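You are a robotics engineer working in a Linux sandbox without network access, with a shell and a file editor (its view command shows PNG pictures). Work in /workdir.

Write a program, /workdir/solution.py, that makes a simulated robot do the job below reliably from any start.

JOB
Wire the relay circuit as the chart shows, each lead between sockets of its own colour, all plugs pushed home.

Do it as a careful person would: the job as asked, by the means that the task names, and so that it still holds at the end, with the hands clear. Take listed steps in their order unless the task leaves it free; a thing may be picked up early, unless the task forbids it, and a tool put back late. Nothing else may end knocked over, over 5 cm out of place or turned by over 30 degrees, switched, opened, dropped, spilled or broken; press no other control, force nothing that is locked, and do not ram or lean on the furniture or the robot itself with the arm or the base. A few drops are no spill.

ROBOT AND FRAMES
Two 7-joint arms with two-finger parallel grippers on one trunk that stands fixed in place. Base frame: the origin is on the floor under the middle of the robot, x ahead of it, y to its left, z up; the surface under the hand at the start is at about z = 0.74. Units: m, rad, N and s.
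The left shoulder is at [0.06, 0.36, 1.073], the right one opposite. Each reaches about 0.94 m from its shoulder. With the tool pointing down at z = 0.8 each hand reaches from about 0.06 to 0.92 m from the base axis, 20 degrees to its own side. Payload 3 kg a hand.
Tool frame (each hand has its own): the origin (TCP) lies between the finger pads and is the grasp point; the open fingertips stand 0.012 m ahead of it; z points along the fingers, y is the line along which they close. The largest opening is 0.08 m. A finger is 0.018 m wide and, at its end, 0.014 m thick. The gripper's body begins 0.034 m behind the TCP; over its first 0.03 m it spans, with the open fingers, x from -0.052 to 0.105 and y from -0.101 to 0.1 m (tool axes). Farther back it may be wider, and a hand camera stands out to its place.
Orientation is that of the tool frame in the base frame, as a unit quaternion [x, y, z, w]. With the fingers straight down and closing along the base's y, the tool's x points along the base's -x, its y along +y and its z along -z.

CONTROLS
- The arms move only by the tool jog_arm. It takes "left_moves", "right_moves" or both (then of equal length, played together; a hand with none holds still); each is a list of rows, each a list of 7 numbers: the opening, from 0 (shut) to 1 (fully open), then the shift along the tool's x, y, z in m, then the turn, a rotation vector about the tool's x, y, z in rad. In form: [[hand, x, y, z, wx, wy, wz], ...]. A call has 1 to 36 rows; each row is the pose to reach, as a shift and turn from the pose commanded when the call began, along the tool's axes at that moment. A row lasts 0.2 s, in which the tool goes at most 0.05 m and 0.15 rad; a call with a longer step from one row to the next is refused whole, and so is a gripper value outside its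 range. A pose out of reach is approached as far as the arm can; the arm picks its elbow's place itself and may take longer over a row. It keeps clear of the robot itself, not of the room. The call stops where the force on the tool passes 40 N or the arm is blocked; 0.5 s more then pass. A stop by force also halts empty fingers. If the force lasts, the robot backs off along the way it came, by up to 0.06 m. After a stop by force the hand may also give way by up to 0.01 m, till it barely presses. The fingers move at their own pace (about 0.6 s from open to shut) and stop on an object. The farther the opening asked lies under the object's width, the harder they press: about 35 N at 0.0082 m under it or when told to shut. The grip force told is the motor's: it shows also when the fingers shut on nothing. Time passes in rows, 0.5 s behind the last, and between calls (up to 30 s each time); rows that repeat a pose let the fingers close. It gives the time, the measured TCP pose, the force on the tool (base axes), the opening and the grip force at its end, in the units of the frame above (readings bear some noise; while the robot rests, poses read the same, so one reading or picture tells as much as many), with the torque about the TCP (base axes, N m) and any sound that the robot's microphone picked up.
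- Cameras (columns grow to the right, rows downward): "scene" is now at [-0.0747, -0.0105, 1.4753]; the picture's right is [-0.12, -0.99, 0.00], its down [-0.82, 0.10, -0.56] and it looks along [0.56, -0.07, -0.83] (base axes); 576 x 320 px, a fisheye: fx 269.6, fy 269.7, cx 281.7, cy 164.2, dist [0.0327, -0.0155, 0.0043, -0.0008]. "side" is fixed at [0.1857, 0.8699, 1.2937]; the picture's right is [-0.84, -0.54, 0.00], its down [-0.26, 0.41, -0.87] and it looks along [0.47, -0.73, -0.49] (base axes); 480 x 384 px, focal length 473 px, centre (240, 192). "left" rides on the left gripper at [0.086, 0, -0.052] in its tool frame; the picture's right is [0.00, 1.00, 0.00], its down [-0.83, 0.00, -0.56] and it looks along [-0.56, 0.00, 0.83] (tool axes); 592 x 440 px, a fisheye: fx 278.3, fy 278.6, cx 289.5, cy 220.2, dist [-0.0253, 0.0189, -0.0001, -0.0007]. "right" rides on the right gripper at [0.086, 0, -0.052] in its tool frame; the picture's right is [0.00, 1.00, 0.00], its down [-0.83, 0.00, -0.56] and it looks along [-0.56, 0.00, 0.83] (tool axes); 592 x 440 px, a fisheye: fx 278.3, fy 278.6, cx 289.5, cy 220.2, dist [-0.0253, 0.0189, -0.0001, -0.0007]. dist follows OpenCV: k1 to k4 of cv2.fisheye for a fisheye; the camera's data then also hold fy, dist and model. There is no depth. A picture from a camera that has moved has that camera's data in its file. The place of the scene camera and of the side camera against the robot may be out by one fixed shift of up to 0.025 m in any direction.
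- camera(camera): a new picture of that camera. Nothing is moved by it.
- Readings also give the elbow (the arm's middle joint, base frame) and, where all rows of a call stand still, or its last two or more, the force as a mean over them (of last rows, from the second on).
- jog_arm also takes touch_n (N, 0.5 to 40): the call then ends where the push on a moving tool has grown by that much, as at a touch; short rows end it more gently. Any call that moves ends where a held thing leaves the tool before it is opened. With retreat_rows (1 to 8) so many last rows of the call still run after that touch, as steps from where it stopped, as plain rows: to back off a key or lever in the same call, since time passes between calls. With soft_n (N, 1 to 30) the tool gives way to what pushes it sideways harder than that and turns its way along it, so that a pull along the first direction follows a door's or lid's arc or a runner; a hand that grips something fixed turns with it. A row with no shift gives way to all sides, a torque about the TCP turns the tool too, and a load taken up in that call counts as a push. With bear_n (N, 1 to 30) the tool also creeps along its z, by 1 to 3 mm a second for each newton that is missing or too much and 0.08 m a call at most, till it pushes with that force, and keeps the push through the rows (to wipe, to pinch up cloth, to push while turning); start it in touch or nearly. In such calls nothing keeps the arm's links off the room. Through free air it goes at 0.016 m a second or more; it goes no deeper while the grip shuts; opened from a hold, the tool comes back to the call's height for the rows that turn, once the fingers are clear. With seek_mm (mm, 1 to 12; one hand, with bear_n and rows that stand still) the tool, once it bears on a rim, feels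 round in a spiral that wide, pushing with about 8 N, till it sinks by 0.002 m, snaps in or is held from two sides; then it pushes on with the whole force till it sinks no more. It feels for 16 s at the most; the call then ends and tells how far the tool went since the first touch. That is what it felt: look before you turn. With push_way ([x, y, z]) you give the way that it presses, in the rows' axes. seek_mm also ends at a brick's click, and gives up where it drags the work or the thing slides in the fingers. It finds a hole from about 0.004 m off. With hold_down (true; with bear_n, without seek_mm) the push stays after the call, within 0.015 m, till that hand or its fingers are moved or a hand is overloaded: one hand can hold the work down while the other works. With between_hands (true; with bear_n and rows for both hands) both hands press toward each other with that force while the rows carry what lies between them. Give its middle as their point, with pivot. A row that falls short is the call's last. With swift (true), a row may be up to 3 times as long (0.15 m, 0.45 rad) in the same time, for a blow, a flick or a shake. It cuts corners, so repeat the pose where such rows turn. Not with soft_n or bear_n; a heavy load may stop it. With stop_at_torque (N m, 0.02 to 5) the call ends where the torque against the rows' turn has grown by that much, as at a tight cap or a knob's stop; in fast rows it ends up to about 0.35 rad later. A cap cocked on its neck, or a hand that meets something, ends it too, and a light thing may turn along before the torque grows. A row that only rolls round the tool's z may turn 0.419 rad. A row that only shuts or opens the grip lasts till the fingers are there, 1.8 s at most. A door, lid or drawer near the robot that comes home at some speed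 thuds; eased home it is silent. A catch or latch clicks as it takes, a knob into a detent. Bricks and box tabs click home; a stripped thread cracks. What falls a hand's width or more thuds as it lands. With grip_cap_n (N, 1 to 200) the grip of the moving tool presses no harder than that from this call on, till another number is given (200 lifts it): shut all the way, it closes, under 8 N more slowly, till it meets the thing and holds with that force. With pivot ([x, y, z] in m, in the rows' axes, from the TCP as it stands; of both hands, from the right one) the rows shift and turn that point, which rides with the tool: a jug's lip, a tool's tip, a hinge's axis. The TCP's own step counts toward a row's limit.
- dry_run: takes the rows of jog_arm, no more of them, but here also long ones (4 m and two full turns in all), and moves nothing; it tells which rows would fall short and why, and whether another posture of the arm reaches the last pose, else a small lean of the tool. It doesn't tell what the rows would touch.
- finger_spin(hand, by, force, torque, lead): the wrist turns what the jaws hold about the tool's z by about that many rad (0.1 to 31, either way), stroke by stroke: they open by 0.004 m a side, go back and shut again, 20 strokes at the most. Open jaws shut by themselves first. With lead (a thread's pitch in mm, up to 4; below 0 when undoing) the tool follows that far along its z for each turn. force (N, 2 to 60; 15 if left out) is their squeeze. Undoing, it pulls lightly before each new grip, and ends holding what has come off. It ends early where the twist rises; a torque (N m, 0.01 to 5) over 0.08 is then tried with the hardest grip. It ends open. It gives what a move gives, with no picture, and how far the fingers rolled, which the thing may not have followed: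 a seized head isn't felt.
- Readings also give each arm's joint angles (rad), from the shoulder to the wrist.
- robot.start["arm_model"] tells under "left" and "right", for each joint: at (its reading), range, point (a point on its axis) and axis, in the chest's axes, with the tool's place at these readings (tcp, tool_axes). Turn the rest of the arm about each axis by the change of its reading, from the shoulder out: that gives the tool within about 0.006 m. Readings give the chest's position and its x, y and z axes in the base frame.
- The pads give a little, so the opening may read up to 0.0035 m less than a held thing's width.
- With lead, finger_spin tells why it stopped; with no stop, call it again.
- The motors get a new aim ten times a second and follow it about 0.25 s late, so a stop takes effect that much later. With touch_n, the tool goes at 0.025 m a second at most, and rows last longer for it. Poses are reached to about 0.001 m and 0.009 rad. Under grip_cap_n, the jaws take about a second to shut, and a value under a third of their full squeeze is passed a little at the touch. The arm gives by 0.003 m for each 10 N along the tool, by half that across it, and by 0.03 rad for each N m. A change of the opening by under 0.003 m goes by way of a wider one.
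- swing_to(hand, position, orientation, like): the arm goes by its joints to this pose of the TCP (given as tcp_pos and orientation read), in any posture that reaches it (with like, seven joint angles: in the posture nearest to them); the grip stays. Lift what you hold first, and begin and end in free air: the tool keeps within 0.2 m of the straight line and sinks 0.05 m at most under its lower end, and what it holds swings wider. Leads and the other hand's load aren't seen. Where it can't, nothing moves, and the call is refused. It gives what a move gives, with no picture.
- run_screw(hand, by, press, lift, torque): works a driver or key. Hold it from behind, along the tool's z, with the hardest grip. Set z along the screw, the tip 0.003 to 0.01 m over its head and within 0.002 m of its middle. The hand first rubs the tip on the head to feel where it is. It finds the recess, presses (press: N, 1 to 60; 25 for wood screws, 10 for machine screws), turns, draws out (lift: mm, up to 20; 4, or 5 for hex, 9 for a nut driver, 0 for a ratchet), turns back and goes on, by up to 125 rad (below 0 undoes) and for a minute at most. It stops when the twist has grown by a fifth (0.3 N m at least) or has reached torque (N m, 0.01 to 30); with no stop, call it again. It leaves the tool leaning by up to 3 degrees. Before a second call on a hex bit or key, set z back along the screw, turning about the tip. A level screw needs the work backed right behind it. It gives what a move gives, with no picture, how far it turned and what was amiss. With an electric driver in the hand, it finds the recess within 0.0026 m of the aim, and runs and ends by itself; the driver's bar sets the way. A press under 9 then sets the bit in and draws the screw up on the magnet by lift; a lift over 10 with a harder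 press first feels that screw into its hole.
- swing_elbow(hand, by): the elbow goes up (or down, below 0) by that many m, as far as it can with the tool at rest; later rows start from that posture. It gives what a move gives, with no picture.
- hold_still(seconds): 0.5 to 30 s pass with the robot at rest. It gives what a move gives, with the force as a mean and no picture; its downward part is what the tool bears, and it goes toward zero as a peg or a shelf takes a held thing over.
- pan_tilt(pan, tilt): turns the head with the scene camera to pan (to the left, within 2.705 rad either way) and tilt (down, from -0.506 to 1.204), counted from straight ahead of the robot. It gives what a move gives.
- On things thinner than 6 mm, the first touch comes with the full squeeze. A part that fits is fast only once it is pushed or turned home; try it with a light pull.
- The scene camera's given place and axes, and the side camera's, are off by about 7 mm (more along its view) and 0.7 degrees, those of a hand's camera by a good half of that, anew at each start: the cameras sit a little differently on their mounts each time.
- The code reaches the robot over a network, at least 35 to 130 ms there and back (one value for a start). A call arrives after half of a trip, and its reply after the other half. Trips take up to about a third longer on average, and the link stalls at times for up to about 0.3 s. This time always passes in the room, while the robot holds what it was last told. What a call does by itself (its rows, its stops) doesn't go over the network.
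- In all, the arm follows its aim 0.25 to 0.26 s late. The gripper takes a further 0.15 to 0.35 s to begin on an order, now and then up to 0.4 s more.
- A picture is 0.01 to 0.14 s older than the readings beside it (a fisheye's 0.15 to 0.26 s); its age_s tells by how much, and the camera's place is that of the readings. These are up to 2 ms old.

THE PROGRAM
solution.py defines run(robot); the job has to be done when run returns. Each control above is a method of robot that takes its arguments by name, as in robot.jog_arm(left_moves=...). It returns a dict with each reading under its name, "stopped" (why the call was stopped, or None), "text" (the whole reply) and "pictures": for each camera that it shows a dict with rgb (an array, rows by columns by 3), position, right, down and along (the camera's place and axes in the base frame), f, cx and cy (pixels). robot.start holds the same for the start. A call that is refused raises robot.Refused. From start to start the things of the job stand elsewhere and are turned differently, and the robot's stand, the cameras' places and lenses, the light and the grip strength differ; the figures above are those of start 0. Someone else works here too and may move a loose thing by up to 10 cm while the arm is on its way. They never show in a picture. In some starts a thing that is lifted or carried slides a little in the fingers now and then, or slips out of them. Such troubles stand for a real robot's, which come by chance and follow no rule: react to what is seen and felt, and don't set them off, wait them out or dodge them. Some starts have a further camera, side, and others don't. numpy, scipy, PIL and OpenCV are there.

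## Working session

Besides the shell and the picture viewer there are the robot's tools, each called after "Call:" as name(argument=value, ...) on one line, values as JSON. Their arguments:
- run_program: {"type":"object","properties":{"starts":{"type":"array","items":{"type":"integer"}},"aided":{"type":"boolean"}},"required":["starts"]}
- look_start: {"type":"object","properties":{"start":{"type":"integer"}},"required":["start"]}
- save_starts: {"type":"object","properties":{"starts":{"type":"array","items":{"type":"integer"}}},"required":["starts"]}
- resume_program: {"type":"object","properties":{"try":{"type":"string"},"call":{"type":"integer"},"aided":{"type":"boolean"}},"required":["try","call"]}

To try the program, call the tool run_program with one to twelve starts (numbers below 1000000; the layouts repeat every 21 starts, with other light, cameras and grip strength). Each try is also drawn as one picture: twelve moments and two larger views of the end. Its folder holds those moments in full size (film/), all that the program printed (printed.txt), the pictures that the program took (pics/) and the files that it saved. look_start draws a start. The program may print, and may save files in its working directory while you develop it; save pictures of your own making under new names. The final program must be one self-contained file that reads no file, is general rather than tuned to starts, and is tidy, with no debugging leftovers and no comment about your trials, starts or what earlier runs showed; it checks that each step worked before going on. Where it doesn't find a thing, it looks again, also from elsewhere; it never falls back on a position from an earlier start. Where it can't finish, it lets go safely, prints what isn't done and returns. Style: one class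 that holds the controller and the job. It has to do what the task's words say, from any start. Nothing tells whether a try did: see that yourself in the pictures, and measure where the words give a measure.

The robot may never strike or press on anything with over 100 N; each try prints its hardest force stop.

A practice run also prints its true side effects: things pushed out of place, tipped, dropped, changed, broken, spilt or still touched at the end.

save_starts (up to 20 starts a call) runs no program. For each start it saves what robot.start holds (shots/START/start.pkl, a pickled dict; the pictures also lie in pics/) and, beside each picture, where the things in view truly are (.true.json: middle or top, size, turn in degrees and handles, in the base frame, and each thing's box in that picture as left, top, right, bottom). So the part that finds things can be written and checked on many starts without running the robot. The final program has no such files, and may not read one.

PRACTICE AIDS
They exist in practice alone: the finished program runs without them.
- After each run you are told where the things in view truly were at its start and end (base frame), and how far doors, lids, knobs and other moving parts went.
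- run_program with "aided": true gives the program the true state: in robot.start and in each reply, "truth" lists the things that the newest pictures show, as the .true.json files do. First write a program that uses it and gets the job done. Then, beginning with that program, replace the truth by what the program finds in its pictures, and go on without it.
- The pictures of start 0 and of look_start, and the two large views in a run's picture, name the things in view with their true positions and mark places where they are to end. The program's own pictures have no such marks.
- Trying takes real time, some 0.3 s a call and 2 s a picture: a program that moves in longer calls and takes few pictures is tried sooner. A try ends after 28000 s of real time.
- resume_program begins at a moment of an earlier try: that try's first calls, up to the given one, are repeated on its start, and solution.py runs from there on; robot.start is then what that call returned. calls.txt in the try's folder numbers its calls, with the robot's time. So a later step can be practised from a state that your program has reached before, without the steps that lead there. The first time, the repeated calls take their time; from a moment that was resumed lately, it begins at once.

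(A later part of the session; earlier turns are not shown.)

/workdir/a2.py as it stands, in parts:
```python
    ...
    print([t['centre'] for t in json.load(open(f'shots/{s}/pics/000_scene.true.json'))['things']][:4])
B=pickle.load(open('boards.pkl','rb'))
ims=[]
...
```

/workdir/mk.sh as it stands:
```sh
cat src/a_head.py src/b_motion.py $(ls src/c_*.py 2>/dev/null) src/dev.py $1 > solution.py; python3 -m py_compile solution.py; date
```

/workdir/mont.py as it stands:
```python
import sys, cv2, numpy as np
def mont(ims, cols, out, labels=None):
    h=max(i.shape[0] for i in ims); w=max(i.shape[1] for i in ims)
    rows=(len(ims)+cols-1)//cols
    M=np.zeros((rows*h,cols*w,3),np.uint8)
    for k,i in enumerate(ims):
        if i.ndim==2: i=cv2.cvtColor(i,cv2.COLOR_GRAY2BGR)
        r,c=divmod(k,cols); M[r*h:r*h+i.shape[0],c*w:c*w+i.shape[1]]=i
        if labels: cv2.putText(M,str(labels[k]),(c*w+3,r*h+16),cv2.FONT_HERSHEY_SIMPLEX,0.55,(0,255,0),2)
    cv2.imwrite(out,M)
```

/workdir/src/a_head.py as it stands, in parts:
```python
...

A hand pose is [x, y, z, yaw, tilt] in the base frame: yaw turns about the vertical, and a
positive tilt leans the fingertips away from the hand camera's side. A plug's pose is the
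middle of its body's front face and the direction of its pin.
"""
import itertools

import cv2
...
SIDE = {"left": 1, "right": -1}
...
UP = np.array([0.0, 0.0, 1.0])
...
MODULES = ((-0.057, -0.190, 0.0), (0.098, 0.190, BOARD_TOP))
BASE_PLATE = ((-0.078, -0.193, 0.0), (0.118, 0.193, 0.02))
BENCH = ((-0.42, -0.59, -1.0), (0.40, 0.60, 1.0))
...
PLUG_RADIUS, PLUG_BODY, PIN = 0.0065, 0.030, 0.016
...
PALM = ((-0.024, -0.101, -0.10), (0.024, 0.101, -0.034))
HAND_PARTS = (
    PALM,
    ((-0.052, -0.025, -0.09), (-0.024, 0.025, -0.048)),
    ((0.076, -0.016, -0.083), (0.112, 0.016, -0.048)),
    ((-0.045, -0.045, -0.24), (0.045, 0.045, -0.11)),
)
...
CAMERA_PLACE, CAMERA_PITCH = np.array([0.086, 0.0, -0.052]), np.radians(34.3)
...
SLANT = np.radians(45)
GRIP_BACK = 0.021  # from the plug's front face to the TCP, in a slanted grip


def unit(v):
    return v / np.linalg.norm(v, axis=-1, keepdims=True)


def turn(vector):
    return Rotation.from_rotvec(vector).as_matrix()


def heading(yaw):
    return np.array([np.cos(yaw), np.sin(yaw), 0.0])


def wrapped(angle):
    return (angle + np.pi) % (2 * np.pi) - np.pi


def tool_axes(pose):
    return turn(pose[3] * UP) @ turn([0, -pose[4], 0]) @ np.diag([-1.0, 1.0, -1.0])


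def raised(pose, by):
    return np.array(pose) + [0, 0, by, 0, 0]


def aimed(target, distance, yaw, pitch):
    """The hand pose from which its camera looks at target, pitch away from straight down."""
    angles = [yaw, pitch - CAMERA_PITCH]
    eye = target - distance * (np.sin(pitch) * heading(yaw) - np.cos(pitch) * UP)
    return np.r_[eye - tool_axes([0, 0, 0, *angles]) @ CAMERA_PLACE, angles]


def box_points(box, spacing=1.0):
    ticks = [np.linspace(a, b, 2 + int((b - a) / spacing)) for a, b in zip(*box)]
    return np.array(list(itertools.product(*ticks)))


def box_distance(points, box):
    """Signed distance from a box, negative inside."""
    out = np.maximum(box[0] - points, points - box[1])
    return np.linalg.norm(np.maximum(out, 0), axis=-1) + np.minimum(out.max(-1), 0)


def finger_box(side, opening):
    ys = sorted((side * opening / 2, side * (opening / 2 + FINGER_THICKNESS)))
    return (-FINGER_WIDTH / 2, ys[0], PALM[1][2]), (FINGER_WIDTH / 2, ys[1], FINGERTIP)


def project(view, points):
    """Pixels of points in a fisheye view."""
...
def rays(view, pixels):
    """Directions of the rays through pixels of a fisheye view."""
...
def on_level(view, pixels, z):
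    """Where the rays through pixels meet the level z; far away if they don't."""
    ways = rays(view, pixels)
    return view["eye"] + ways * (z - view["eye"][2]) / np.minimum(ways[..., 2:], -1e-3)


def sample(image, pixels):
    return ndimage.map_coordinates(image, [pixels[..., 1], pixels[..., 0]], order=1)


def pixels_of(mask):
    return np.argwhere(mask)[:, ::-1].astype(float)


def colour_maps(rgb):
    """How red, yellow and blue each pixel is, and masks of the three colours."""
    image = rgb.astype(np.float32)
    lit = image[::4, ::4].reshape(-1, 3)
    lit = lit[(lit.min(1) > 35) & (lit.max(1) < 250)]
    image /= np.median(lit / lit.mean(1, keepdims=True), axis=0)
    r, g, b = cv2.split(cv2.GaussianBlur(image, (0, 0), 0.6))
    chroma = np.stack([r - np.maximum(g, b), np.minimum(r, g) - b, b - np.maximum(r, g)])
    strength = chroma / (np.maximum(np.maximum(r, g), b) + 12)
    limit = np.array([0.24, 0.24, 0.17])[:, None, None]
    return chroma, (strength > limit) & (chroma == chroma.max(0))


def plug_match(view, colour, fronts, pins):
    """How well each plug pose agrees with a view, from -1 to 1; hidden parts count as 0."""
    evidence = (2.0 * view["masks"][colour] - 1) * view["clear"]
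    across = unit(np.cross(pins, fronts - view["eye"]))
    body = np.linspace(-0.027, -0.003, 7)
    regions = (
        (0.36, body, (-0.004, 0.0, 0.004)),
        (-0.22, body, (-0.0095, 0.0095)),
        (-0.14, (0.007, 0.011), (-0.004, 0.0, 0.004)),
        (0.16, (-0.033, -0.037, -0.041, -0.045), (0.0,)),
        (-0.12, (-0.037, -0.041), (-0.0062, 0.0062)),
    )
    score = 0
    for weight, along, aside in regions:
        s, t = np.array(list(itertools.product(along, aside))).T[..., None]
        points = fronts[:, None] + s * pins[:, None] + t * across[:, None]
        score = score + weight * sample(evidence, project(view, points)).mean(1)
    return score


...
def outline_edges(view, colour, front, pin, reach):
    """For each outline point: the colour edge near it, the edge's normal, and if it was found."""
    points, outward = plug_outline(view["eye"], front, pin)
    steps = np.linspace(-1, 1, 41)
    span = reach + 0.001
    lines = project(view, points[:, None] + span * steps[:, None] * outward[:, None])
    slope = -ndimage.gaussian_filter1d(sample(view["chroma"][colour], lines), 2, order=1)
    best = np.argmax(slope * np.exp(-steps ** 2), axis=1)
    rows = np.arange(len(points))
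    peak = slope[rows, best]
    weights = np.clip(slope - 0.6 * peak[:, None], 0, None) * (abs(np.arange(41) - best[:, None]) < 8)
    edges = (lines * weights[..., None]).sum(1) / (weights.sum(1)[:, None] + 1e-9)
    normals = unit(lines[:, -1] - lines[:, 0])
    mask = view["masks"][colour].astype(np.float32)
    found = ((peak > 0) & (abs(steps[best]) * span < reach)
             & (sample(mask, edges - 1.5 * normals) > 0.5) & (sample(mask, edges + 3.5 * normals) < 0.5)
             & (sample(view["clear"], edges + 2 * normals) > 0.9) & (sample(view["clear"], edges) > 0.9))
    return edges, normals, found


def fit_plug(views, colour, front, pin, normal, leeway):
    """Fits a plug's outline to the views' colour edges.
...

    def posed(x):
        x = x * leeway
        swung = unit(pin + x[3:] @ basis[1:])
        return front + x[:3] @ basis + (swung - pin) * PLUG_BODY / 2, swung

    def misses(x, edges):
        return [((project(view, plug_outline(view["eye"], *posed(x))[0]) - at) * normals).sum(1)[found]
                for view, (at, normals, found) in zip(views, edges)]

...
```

View /workdir/v/a.png

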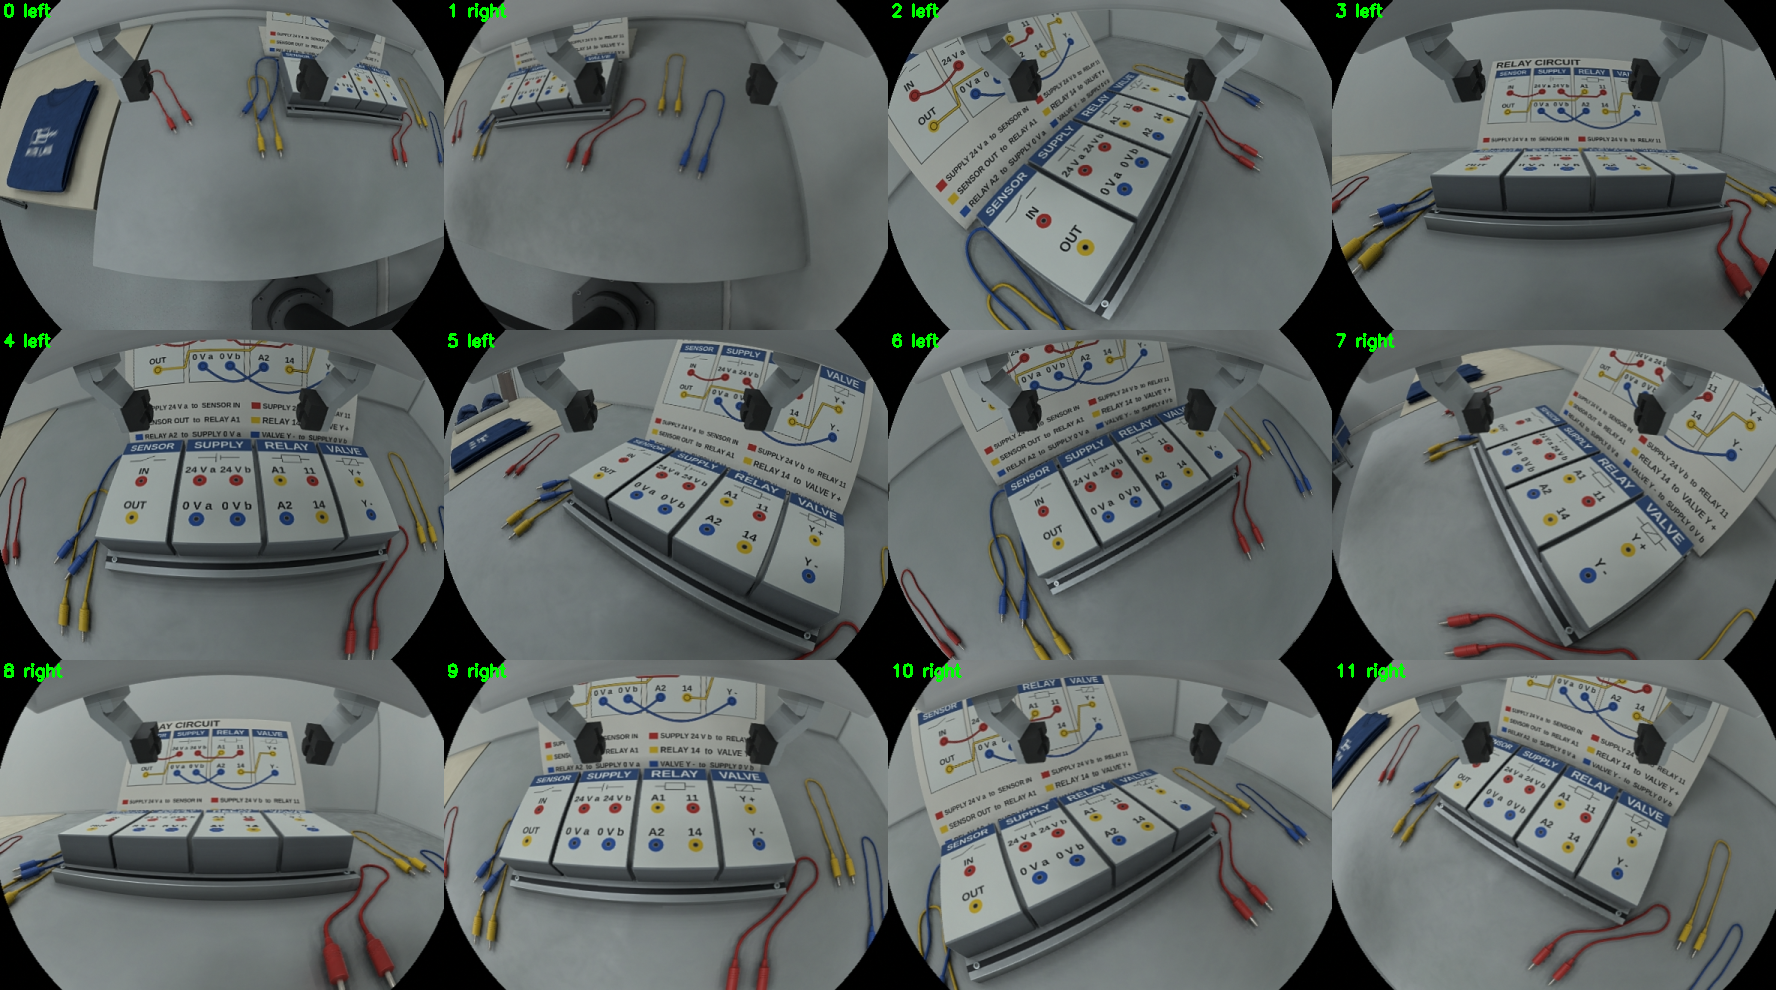

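View /workdir/start0/pics/000_scene.png

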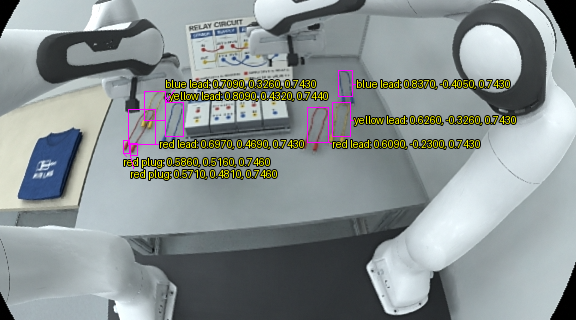

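```bash
cd /workdir && for s in 9 14 16; do echo == $s; grep -E "^0\.[0-9]+ \[" runs/008_start$s/printed.txt | cut -c1-400; done; cat shots/3/pics/*right*.json | head -c 1500; ls shots/3/pics; python3 - <<'E'
import pickle
S=pickle.load(open('/workdir/runs/008_start14/shots.pkl','rb'))
print(S[0].keys()); print(S[0]['truth'])
E
cat geo.py | head -60
```

```text
== 9
0.2259339818008428 [ 0.6463 -0.0793  0.739 ] -0.005640097997807103 {'left': array([ 0.0031, -0.0021,  0.0025,  0.0019, -0.0006,  0.0034]), 'right': array([-0.0011, -0.0006, -0.0094, -0.0022,  0.0036,  0.005 ])}
== 14
0.1861284432956012 [0.746  0.02   0.7399] 0.0021520553032698987 {'left': array([-0.0007, -0.0022, -0.0038,  0.003 ,  0.0018,  0.0006]), 'right': array([ 0.0026, -0.002 , -0.006 , -0.0032,  0.0013, -0.005 ])}
== 16
0.18632332435343812 [0.6461 0.0703 0.7393] -0.00013638839523653825 {'left': array([-0.0037, -0.0022, -0.0033, -0.0002, -0.0022,  0.0006]), 'right': array([ 0.0019,  0.0007, -0.0028,  0.0035, -0.0035, -0.0064])}
{"position": [0.4827, -0.158, 1.1246], "right": [-0.0009, 1.0, 0.0013], "down": [0.8269, 0.0, 0.5623], "along": [0.5623, 0.0015, -0.8269], "f": 278.3, "cx": 289.5, "cy": 220.2, "fy": 278.6, "dist": [-0.0253, 0.0189, -0.0001, -0.0007], "model": "fisheye", "age_s": 0.232}{"time_s": 0.0, "things": [{"name": "red lead", "centre": [0.688, 0.408, 0.743], "corners": [[0.59, 0.415, 0.746], [0.761, 0.372, 0.742], [0.769, 0.403, 0.742], [0.6, 0.451, 0.746]], "top_z": 0.746, "box": [516, 151, 570, 230]}, {"name": "red plug", "centre": [0.575, 0.458, 0.746], "size": [0.013, 0.013, 0.056], "yaw": 75.0, "tilt": 90, "foot_top_z": [0.74, 0.753], "box": [562, 140, 580, 170]}, {"name": "red plug", "centre": [0.565, 0.421, 0.746], "size": [0.013, 0.013, 0.056], "yaw": 75.0, "tilt": 90, "foot_top_z":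 [0.74, 0.753], "box": [555, 134, 575, 165]}, {"name": "yellow lead", "centre": [0.641, 0.26, 0.743], "corners": [[0.541, 0.27, 0.746], [0.711, 0.219, 0.742], [0.723, 0.25, 0.742], [0.556, 0.304, 0.746]], "top_z": 0.746, "box": [489, 117, 542, 202]}, {"name": "yellow plug", "centre": [0.532, 0.311, 0.746], "size": [0.013, 0.013, 0.056], "yaw": 73.0, "tilt": 90, "foot_top_z": [0.74, 0.753], "box": [529, 107, 553, 144]}, {"name": "yellow plug", "centre": [0.516, 0.277, 0.746], "size": [0.013, 0.013, 0.056], "yaw": 74.0, "tilt": 90, "foot_top_z": [0.74, 0.753], "box": [519, 95, 545, 133]}, {"name": "blue lead", "centre": [0.607, 0.203, 0.746], "corners": [[0.547, 0.135, 0.746], [0.573, 0.129, 0.745], [0000_left.json
000_left.png
000_left.true.json
000_right.json
000_right.png
000_right.true.json
000_scene.json
000_scene.png
000_scene.true.json
000_side.json
000_side.png
000_side.true.json
dict_keys(['position', 'right', 'down', 'along', 'f', 'cx', 'cy', 'fy', 'dist', 'model', 'age_s', 'rgb', 'cam', 'tag', 'truth', 'rep', 'state'])
[{'name': 'red lead', 'centre': [0.761, 0.514, 0.743], 'corners': [[0.668, 0.482, 0.746], [0.687, 0.449, 0.746], [0.839, 0.541, 0.742], [0.822, 0.568, 0.742]], 'top_z': 0.746}, {'name': 'red plug', 'centre': [0.646, 0.469, 0.746], 'size': [0.013, 0.013, 0.056], 'yaw': 120.0, 'tilt': 90, 'foot_top_z': [0.74, 0.753]}, {'name': 'red plug', 'centre': [0.665, 0.436, 0.746], 'size': [0.013, 0.013, 0.056], 'yaw': 120.0, 'tilt': 90, 'foot_top_z': [0.74, 0.753]}, {'name': 'yellow lead', 'centre': [0.713, 0.265, 0.743], 'corners': [[0.616, 0.278, 0.746], [0.618, 0.24, 0.746], [0.795, 0.253, 0.742], [0.792, 0.285, 0.742]], 'top_z': 0.746}, {'name': 'yellow plug', 'centre': [0.59, 0.277, 0.746], 'size': [0.013, 0.013, 0.056], 'yaw': 93.0, 'tilt': 90, 'foot_top_z':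 [0.74, 0.753]}, {'name': 'yellow plug', 'centre': [0.592, 0.239, 0.746], 'size': [0.013, 0.013, 0.056], 'yaw': 93.0, 'tilt': 90, 'foot_top_z': [0.74, 0.753]}, {'name': 'blue lead', 'centre': [0.789, 0.244, 0.75], 'corners': [[0.688, 0.256, 0.747], [0.862, 0.216, 0.758], [0.869, 0.251, 0.747], [0.708, 0.288, 0.746]], 'top_z': 0.761}, {'name': 'blue plug', 'centre': [0.686, 0.301, 0.746], 'size': [0.013, 0.013, 0.056], 'yaw': 58.0, 'tilt': 90, 'foot_top_z': [0.74, 0.753]}, {'name': 'blue plug', 'centre': [0.666, 0.269, 0.747], 'size': [0.013, 0.013, 0.056], 'yaw': 58.0, 'tilt': 91, 'foot_top_z': [0.74, 0.754]}, {'name': 'red lead', 'centre': [0.662, -0.176, 0.743], 'corners': [[0.59, -0.133, 0.746], [0.705, -0.246, 0.742], [0.725, -0.227, 0.742], [0.596, -0.096, 0.746]], 'top_z': 0.746}, {'name': 'red plug', 'centre': [0.57, -0.092, 0.746], 'size': [0.013, 0.013, 0.056], 'yaw': 81.0, 'tilt': 90, 'foot_top_z': [0.74, 0.753]}, {'name': 'red plug', 'centre': [0.564, -0.129, 0.746], 'size': [0.013, 0.013, 0.056], 'yaw': 81.0, 'tilt': 90, 'foot_top_z': [0.74, 0.753]}, {'name': 'yellow lead', 'centre': [0.818, -0.315, 0.743], 'corners': [[0.72, -0.325, 0.746], [0.897, -0.34, 0.742], [0.898, -0.307, 0.742], [0.723, -0.287, 0.746]], 'top_z': 0.746}, {'name': 'yellow plug', 'centre': [0.698, -0.285, 0.746], 'size': [0.013, 0.013, 0.056], 'yaw': 85.0, 'tilt': 90, 'foot_top_z': [0.74, 0.753]}, {'name': 'yellow plug', 'centre': [0.694, -0.323, 0.746], 'size': [0.013, 0.013, 0.056], 'yaw': 85.0, 'tilt': 90, 'foot_top_z': [0.74, 0.753]}, {'name': 'blue lead', 'centre': [0.671, -0.393, 0.743], 'corners': [[0.574, -0.378, 0.746], [0.744, -0.434, 0.742], [0.755, -0.405, 0.742], [0.587, -0.343, 0.746]], 'top_z': 0.746}]
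import numpy as np, cv2
from scipy.spatial.transform import Rotation as Rot
np.set_printoptions(precision=4, suppress=True, linewidth=160)
def camR(p): 
    R=np.array([p['right'],p['down'],p['along']]).T
    u,_,v=np.linalg.svd(R); return u@v
def project(p,X,C=None,R=None):
    C=np.array(p['position']) if C is None else C; R=camR(p) if R is None else R
    q=(np.atleast_2d(X)-C)@R
    if 'dist' not in p: return np.c_[q[:,0]/q[:,2]*p['f']+p['cx'],q[:,1]/q[:,2]*p['f']+p['cy']]
    r=np.hypot(q[:,0],q[:,1])+1e-12; t=np.arctan2(r,q[:,2]); k=p['dist']
    td=t*(1+k[0]*t**2+k[1]*t**4+k[2]*t**6+k[3]*t**8)
    return np.c_[p['f']*td*q[:,0]/r+p['cx'],p['fy']*td*q[:,1]/r+p['cy']]
def rays(p,uv,R=None):
    R=camR(p) if R is None else R
    uv=np.atleast_2d(uv).astype(float)
    if 'dist' not in p:
        d=np.c_[(uv[:,0]-p['cx'])/p['f'],(uv[:,1]-p['cy'])/p['f'],np.ones(len(uv))]; return (d/np.linalg.norm(d,axis=1)[:,None])@R.T
    x=(uv[:,0]-p['cx'])/p['f']; y=(uv[:,1]-p['cy'])/p['fy']; td=np.hypot(x,y)+1e-12; t=td.copy(); k=p['dist']
    for _ in range(8): t=td/(1+k[0]*t**2+k[1]*t**4+k[2]*t**6+k[3]*t**8)
    return np.c_[np.sin(t)*x/td,np.sin(t)*y/td,np.cos(t)]@R.T
def onplane(p,uv,z):
    d=rays(p,uv); C=np.array(p['position']); return C+d*((z-C[2])/d[:,2])[:,None]
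def tri(obs):
    A=np.zeros((3,3)); b=np.zeros(3)
    for p,uv in obs:
        d=rays(p,uv)[0]; M=np.eye(3)-np.outer(d,d); A+=M; b+=M@p['position']
    return np.linalg.solve(A,b)
```

```bash
cd /workdir && cat > ch.py <<'E'
import pickle,cv2,numpy as np,sys
from geo import *
from mont import mont
exec(open('src/a_head.py').read().replace('def project(','def project2(').replace('def rays(','def rays2(').split('def colour_maps')[0])
B=pickle.load(open('boards.pkl','rb'))
print(type(B), list(B.items())[:2] if isinstance(B,dict) else B[:2])
E
python3 ch.py
```

```text
<class 'dict'> [(0, (np.float64(11.908727050310494), array([0.6496, 0.0735]), np.float64(0.006400670211815201))), (1, (np.float64(11.968009501734144), array([0.6467, 0.0167]), np.float64(-0.005049449397867032)))]
```

```bash
cd /workdir && cat > ch.py <<'E'
import pickle,cv2,numpy as np,sys
from geo import *
from mont import mont
B=pickle.load(open('boards.pkl','rb'))
ims=[];lab=[]
for s in range(21):
    st=pickle.load(open(f'shots/{s}/start.pkl','rb'))
    b=B[s][1]
    row=[]
    for cam in ('left','right','scene'):
        p=st['pictures'][cam]
        u=np.linspace(0.33,-0.33,400); v=np.linspace(0.30,0.06,145)
        U,V=np.meshgrid(u,v)
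        X=np.stack([b[0]+0.16+V*np.sin(0.4),b[1]+U,0.74+V*np.cos(0.4)],-1).reshape(-1,3)
        uv=project(p,X).reshape(*U.shape,2).astype(np.float32)
        im=cv2.remap(p['rgb'],uv[...,0],uv[...,1],cv2.INTER_CUBIC)[:,:,::-1]
        ims.append(np.ascontiguousarray(im)); lab.append(f'{s}')
mont(ims[:33],3,'v/a.png',lab[:33]); mont(ims[33:],3,'v/b.png',lab[33:])
E
python3 ch.py
```

```text
(no output)
```

View /workdir/v/a.png

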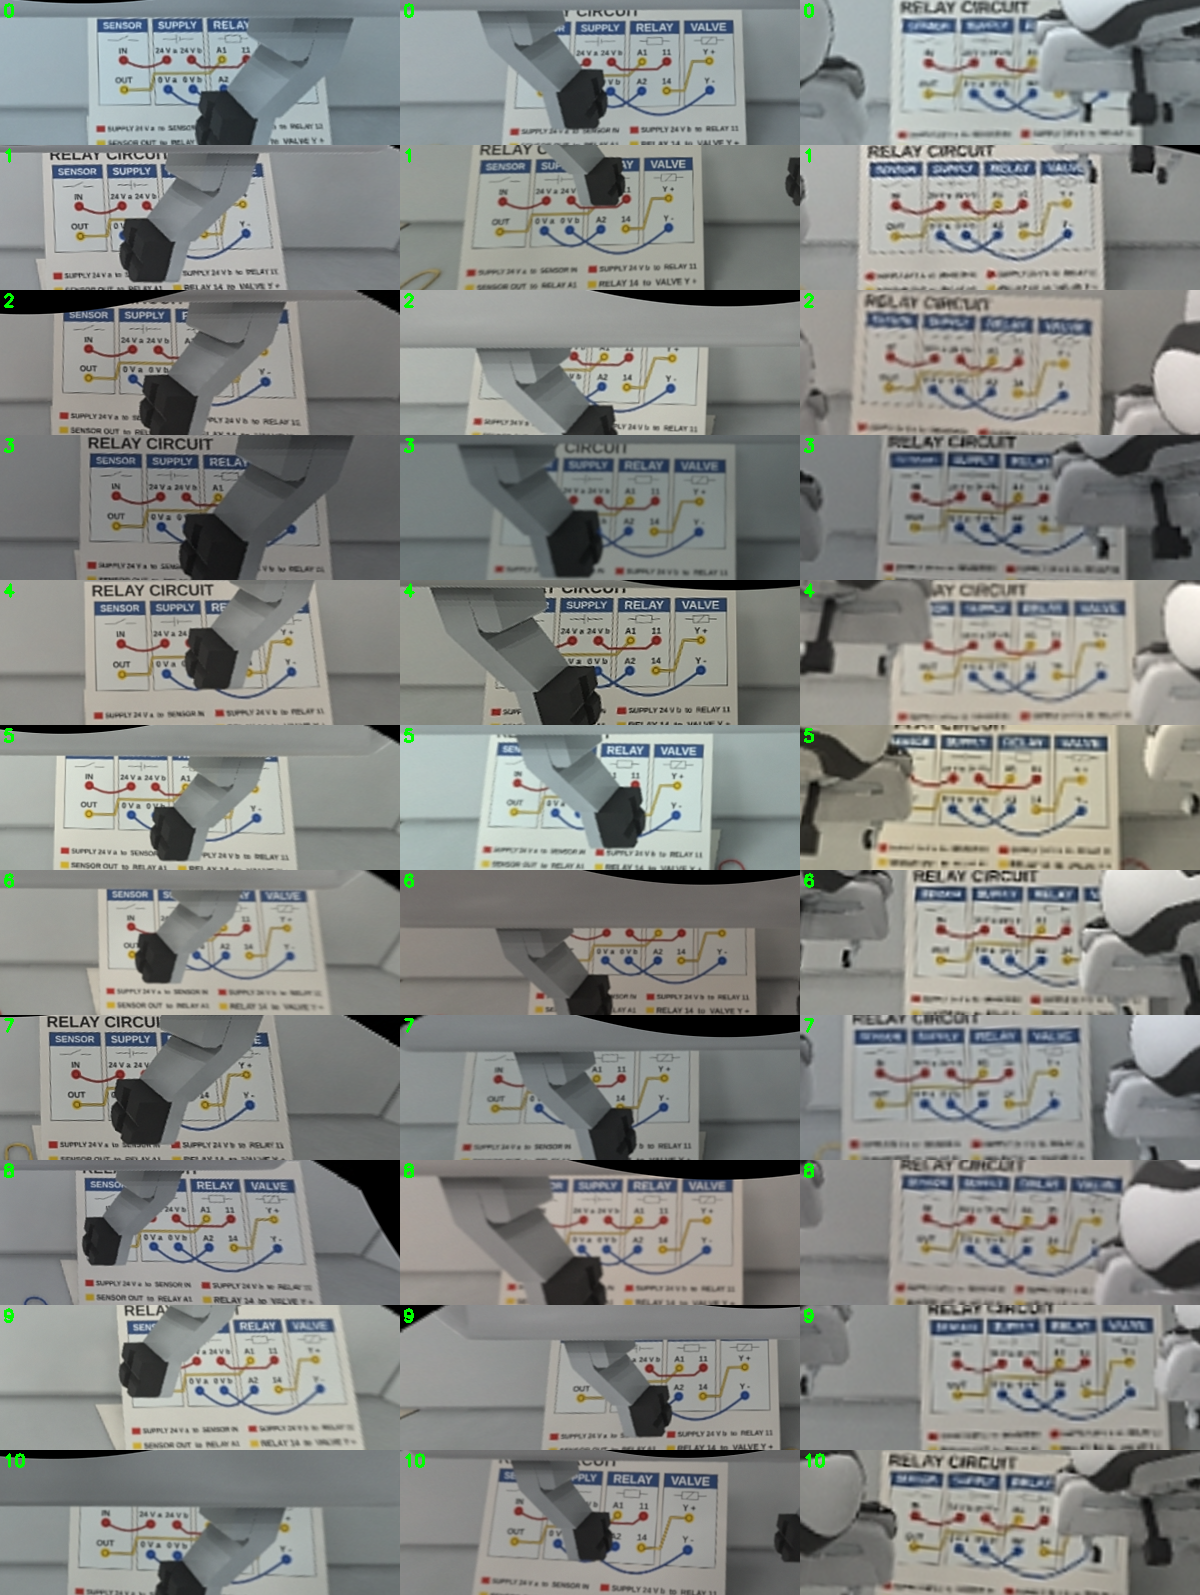

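View /workdir/v/b.png

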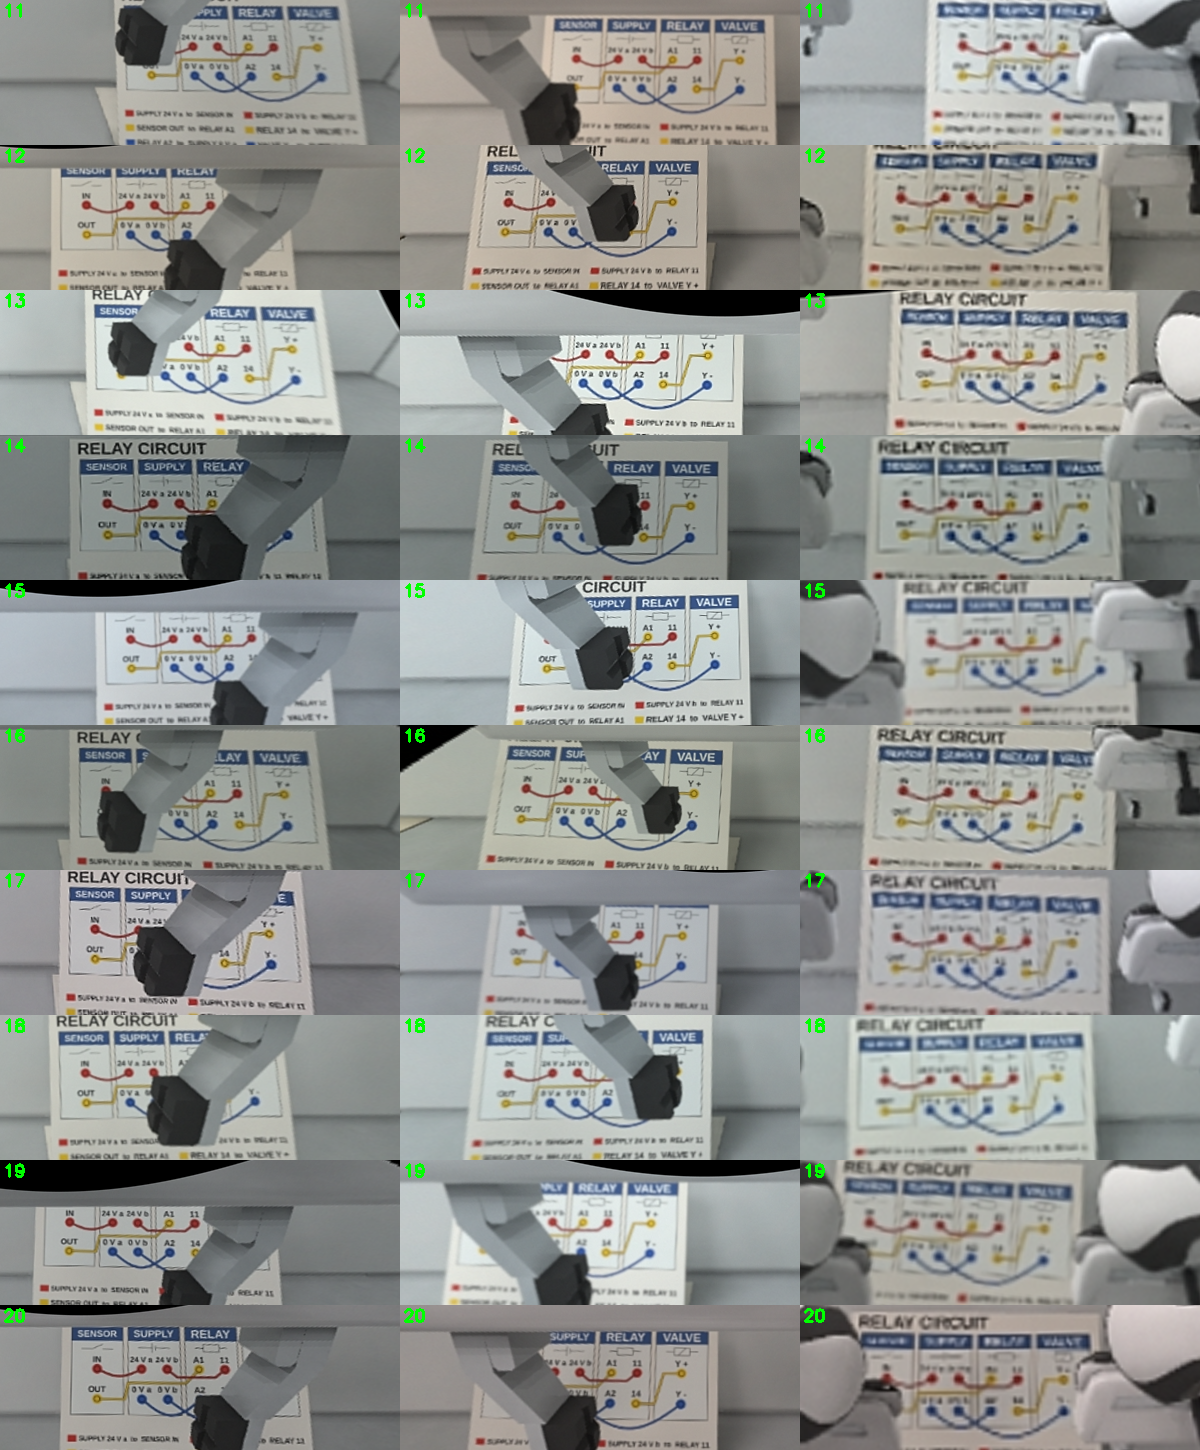

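```bash
cd /workdir && cat > tr.py <<'E'
import json,glob,pickle,numpy as np
B=pickle.load(open('boards.pkl','rb'))
def truth_plugs(things):
    out=[];lead=None
    for t in things:
        if t['name'].endswith('lead'): lead=t
        elif t['name'].endswith('plug'): out.append(t)
    return out
def layout(s):
    P={};L={}
    for f in glob.glob(f'shots/{s}/pics/*.true.json'):
        for t in json.load(open(f))['things']:
            k=(t['name'],tuple(t['centre']))
            (P if 'plug' in t['name'] else L)[k]=t
    return list(P.values()),list(L.values())
E
cat > an.py <<'E'
from tr import *
exec(open('src/a_head.py').read())
pts=np.vstack([box_points(p,0.008) for p in HAND_PARTS])
for s in range(21):
    P,L=layout(s); b=np.r_[B[s][1],0.74]
    out=[]
    for col in('red','yellow','blue'):
        for side in(1,-1):
            ps=[p for p in P if p['name'].startswith(col) and (p['centre'][1]-b[1])*side>0]
            if not ps: out.append(f'{col[0]}{side:+d}:?'); continue
            best=99
            for p in ps:
                yaw=np.radians(p['yaw']-90)
                for off in(0,10,-10,20,-20,30,-30,45,-45,60,-60,75,-75,90,-90):
                    for flip in(0,np.pi):
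                        pose=np.r_[p['centre'][:2],p['centre'][2]+0.007,yaw+np.radians(off)+flip,0]
                        w=pose[:3]+pts@tool_axes(pose).T-b
                        if min(box_distance(w,np.array(MODULES)).min(),box_distance(w,np.array(BASE_PLATE)).min())>0.003: best=min(best,abs(off))
            if best>0: out.append(f"{col[0]}{side:+d}:{best} "+str([(int((p['centre'][0]-b[0])*1000),int((abs(p['centre'][1]-b[1])-0.19)*1000),int(p['centre'][2]*1000),int(side*(p['yaw']-90))) for p in ps]))
    print(s,np.round(b[:2],3),len(P),*out)
E
python3 an.py
```

```text
0 [0.65  0.073] 10 b+1:20 [(-61, 90, 746, -4), (-64, 52, 746, -4)] b-1:?
1 [0.647 0.017] 10 r-1:10 [(-96, 12, 746, 28), (-114, 45, 746, 28)] b-1:?
2 [0.652 0.006] 10 r-1:20 [(-71, 24, 746, 8), (-75, 62, 746, 8)] b-1:?
3 [0.697 0.017] 10 b-1:?
4 [ 0.645 -0.03 ] 10 b-1:?
5 [ 0.643 -0.026] 10 r-1:60 [(52, 38, 746, -12), (60, 75, 746, -12)] b+1:45 [(50, 88, 746, -15), (40, 52, 746, -15)] b-1:?
6 [ 0.646 -0.074] 10 r-1:45 [(33, 45, 746, 10), (27, 82, 746, 10)] b-1:?
7 [ 0.641 -0.038] 10 y+1:20 [(78, 103, 746, 7), (83, 65, 746, 7)] b-1:?
8 [ 0.645 -0.032] 10 r-1:45 [(-23, 35, 746, -3), (-21, 73, 746, -3)] b+1:60 [(38, 70, 746, 6), (42, 33, 746, 6)] b-1:?
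9 [ 0.647 -0.087] 10 b-1:?
10 [ 0.654 -0.08 ] 10 b+1:20 [(-22, 87, 746, -27), (-39, 53, 746, -27)] b-1:?
11 [ 0.644 -0.081] 10 b-1:?
12 [0.644 0.073] 10 b-1:?
13 [ 0.642 -0.039] 10 r-1:45 [(41, 51, 746, 5), (37, 88, 746, 5)] b+1:60 [(2, 74, 746, 3), (4, 36, 746, 3)] b-1:?
14 [0.749 0.02 ] 10 b-1:?
15 [0.65  0.069] 10 b+1:30 [(-35, 79, 746, 28), (-17, 45, 746, 28)] b-1:?
16 [0.648 0.07 ] 10 b-1:?
17 [ 0.642 -0.084] 10 b+1:60 [(14, 84, 746, 1), (14, 46, 746, 1)] b-1:?
18 [0.698 0.016] 10 b-1:?
19 [ 0.701 -0.032] 10 b+1:30 [(-48, 72, 746, -1), (-48, 34, 746, -1)] b-1:?
20 [ 0.649 -0.03 ] 10 b-1:?
```

```bash
cd /workdir && python3 - <<'E'
s=open('src/a_head.py').read()
s=s.replace('''A hand pose is [x, y, z, yaw, tilt] in the base frame: yaw turns about the vertical, and a
positive tilt leans the fingertips away from the hand camera's side. A plug's pose is the
middle of its body's front face and the direction of its pin.
"""
import itertools
''','''A hand pose is [x, y, z, yaw, tilt, roll] in the base frame: yaw turns about the vertical, a
positive tilt leans the fingertips away from the hand camera's side, and roll leans them
sideways. A plug's pose is the middle of its body's front face and the direction of its pin.
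"""
import itertools
from collections import namedtuple
''')
s=s.replace('''def tool_axes(pose):
    return turn(pose[3] * UP) @ turn([0, -pose[4], 0]) @ np.diag([-1.0, 1.0, -1.0])


def raised(pose, by):
    return np.array(pose) + [0, 0, by, 0, 0]
''','''def posed(position, yaw=0.0, tilt=0.0, roll=0.0):
    return np.r_[position, yaw, tilt, roll]


def tool_axes(pose):
    return Rotation.from_euler("ZXY", [pose[3], pose[5], np.pi - pose[4]]).as_matrix()


def shifted(pose, by):
    return pose + np.r_[by, 0, 0, 0]
''')
s=s.replace('''    angles = [yaw, pitch - CAMERA_PITCH]
    eye = target - distance * (np.sin(pitch) * heading(yaw) - np.cos(pitch) * UP)
    return np.r_[eye - tool_axes([0, 0, 0, *angles]) @ CAMERA_PLACE, angles]
''','''    eye = target - distance * (np.sin(pitch) * heading(yaw) - np.cos(pitch) * UP)
    pose = posed(eye, yaw, pitch - CAMERA_PITCH)
    return shifted(pose, -tool_axes(pose) @ CAMERA_PLACE)
''')
s=s.replace('''GRIP_BACK = 0.021  # from the plug's front face to the TCP, in a slanted grip
''','''GRIP_BACK = 0.021  # from the plug's front face to the TCP, in a slanted grip

Plug = namedtuple("Plug", "colour front pin score")
''')
s=s.replace('''def sample(image, pixels):''','''def hidden(view, points):
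    """Which points lie behind one of the view's screens, each a box in a frame of its own."""
    behind = np.zeros(points.shape[:-1], bool)
    for origin, axes, (low, high) in view["screens"]:
        eye, ways = (view["eye"] - origin) @ axes, (points - view["eye"]) @ axes + 1e-12
        a, b = (low - eye) / ways, (high - eye) / ways
        enter, leave = np.minimum(a, b).max(-1), np.maximum(a, b).min(-1)
        behind |= (enter < leave) & (enter < 1) & (leave > 0)
    return behind


def sample(image, pixels):''')
s=s.replace('''    evidence = (2.0 * view["masks"][colour] - 1) * view["clear"]
''','''    evidence = 2.0 * view["masks"][colour] - 1
''')
s=s.replace('''        score = score + weight * sample(evidence, project(view, points)).mean(1)
    return score
''','''        score = score + weight * (sample(evidence, project(view, points)) * ~hidden(view, points)).mean(1)
    return score


def lying_plugs(view, colour, z, allowed):
    """The plugs of a colour that lie on the level z, at places that allowed() accepts."""
    depth = cv2.distanceTransform(view["masks"][colour].astype(np.uint8), cv2.DIST_L2, 5)
    ridge = (depth > 1.5) & (depth > ndimage.maximum_filter(depth, 3) - 0.6)
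    points = on_level(view, pixels_of(ridge), z)
    radius = depth[ridge] * np.linalg.norm(points - view["eye"], axis=1) / view["focal"][0]
    points = points[(radius > 0.0038) & (radius < 0.012) & allowed(points) & ~hidden(view, points)]
    points = points[np.unique(np.round(points / 0.003), axis=0, return_index=True)[1]]
    ways = np.array([heading(yaw) for yaw in np.radians(np.arange(0, 360, 15))])
    middles, pins = np.repeat(points, len(ways), 0), np.tile(ways, (len(points), 1))
    scores = plug_match(view, colour, middles + PLUG_BODY / 2 * pins, pins)
    nudges = np.array(list(itertools.product(np.linspace(-3, 3, 5), (-1, 0, 1), np.linspace(-8, 8, 5))))
    plugs = []
    while len(scores) and scores.max() > 0.4:
        middle, pin = middles[scores.argmax()], pins[scores.argmax()]
        aside = np.cross(UP, pin)
        turned = unit(pin + np.radians(nudges[:, 2:]) * aside)
        fronts = middle + 0.001 * nudges[:, :2] @ [pin, aside] + PLUG_BODY / 2 * turned
        fine = plug_match(view, colour, fronts, turned)
        best = np.argsort(fine)[-5:]
        plugs.append(Plug(colour, fronts[best].mean(0), unit(turned[best].mean(0)), fine.max()))
        scores[plug_distance(middles, plugs[-1]) < 0.010] = -1
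    return plugs


def plug_middle(plug):
    return plug.front - PLUG_BODY / 2 * plug.pin


def plug_distance(points, plug):
    """The points' distance from the axis of a plug's body and strain relief."""
    along = np.clip((points - plug.front) @ plug.pin, -0.04, 0)
    return np.linalg.norm(points - plug.front - along[..., None] * plug.pin, axis=-1)
''')
s=s.replace('''             & (sample(view["clear"], edges + 2 * normals) > 0.9) & (sample(view["clear"], edges) > 0.9))
''','''             & ~hidden(view, points + 0.001 * outward) & ~hidden(view, points - 0.001 * outward))
''')
s=s.replace('def posed(x):','def moved(x):').replace('*posed(x)','*moved(x)')
open('src/a_head.py','w').write(s)
E
cat > off.py <<'E'
# offline harness
import pickle,sys,time,json,glob
exec(open('src/a_head.py').read())
np.set_printoptions(precision=4, suppress=True, linewidth=170)
from mont import mont
def mkview(p,mount=np.zeros(6),rep=None,hand=None,board=None,yaw=0):
    l,_,r=np.linalg.svd(np.array([p[k] for k in('right','down','along')]).T); A=l@r
    chroma,masks=colour_maps(p['rgb'])
    v=dict(eye=np.array(p['position'])+A@mount[:3],axes=A@turn(mount[3:]),focal=np.array([p['f'],p['fy']]),centre=np.array([p['cx'],p['cy']]),lens=np.r_[p['dist'][::-1],1.],chroma=chroma,masks=masks,screens=[],rgb=p['rgb'])
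    if rep is not None:
        for h in SIDE:
            o=np.array(rep[h+'_tcp_pos']);R=Rotation.from_quat(rep[h+'_orientation']).as_matrix()
            v['screens']+=[(o,R,np.array(finger_box(s,rep[h+'_opening']))) for s in(1,-1)]+[(o,R,np.array(PALM))]
    if board is not None: v['screens'].append((board,turn(yaw*UP),np.array(MODULES)))
    return v
def draw(v,plugs,sc=1,crop=None):
    im=cv2.resize(np.ascontiguousarray(v['rgb'][:,:,::-1]),None,fx=sc,fy=sc,interpolation=cv2.INTER_CUBIC)
    for p in plugs:
        uv=(project(v,np.array([p.front-0.03*p.pin,p.front,p.front+0.016*p.pin]))+0.5)*sc-0.5
        cv2.line(im,tuple(uv[0].round().astype(int)),tuple(uv[1].round().astype(int)),(255,255,255),1)
        cv2.circle(im,tuple(uv[2].round().astype(int)),2,(0,255,0),-1)
    return im
E
cat > t1.py <<'E'
exec(open('off.py').read())
from tr import layout
CAL={9:([0.6463,-0.0793,0.739],-0.0056,{'left':[0.0031,-0.0021,0.0025,0.0019,-0.0006,0.0034],'right':[-0.0011,-0.0006,-0.0094,-0.0022,0.0036,0.005]}),
14:([0.746,0.02,0.7399],0.0021,{'left':[-0.0007,-0.0022,-0.0038,0.003,0.0018,0.0006],'right':[0.0026,-0.002,-0.006,-0.0032,0.0013,-0.005]}),
16:([0.6461,0.0703,0.7393],0,{'left':[-0.0037,-0.0022,-0.0033,-0.0002,-0.0022,0.0006],'right':[0.0019,0.0007,-0.0028,0.0035,-0.0035,-0.0064]})}
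ims=[]
for s in CAL:
    S=pickle.load(open(f'runs/008_start{s}/shots.pkl','rb')); b,yaw,M=CAL[s]; b=np.array(b)
    T={}
    for sh in S:
        for t in sh['truth']:
            if 'plug' in t['name']: T[tuple(t['centre'])]=t
    T=list(T.values())
    for i,sh in enumerate(S):
        t0=time.time()
        v=mkview(sh,np.array(M[sh['cam']]),sh['rep'],sh['cam'],b,yaw)
        def allowed(p):
            q=p-b; return (box_distance(q,np.array(BENCH))<0)&((q[:,0]<0.16)|(abs(q[:,1])>0.33))
        P=[p for c in range(3) for p in lying_plugs(v,c,0.7465,allowed)]
        out=[]
        for p in P:
            c=p.front-0.012*p.pin
            t=min(T,key=lambda t:np.linalg.norm(c-t['centre'])); e=(c-t['centre'])*1000
            da=np.degrees(wrapped(np.arctan2(p.pin[1],p.pin[0])-np.radians(t['yaw']+90)))
            f,pin,n=fit_plug([v],p.colour,p.front,p.pin,UP,np.array([0.004,0.004,0.0005,0.2,0.02]))
            e2=(f-0.012*pin-t['centre'])*1000; da2=np.degrees(wrapped(np.arctan2(pin[1],pin[0])-np.radians(t['yaw']+90)))
            out.append('%s%.2f d%.2f(%.0f,%.0f,%.0f°|%.1f,%.1f,%.0f°,n%d)'%('ryb'[p.colour],p.score,np.linalg.norm(c-v['eye']),e[0],e[1],da,e2[0],e2[1],da2,n[0]))
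        if i in(0,1,2,4,7,9): print(s,i,'%.1fs'%(time.time()-t0),*out)
        if i<2: ims.append(cv2.rotate(draw(v,P),cv2.ROTATE_180))
mont(ims,3,'v/a.png')
E
python3 t1.py
```

```text
Traceback (most recent call last):
  File "/workdir/t1.py", line 16, in <module>
    v=mkview(sh,np.array(M[sh['cam']]),sh['rep'],sh['cam'],b,yaw)
  File "<string>", line 12, in mkview
KeyError: 'left_tcp_pos'
```

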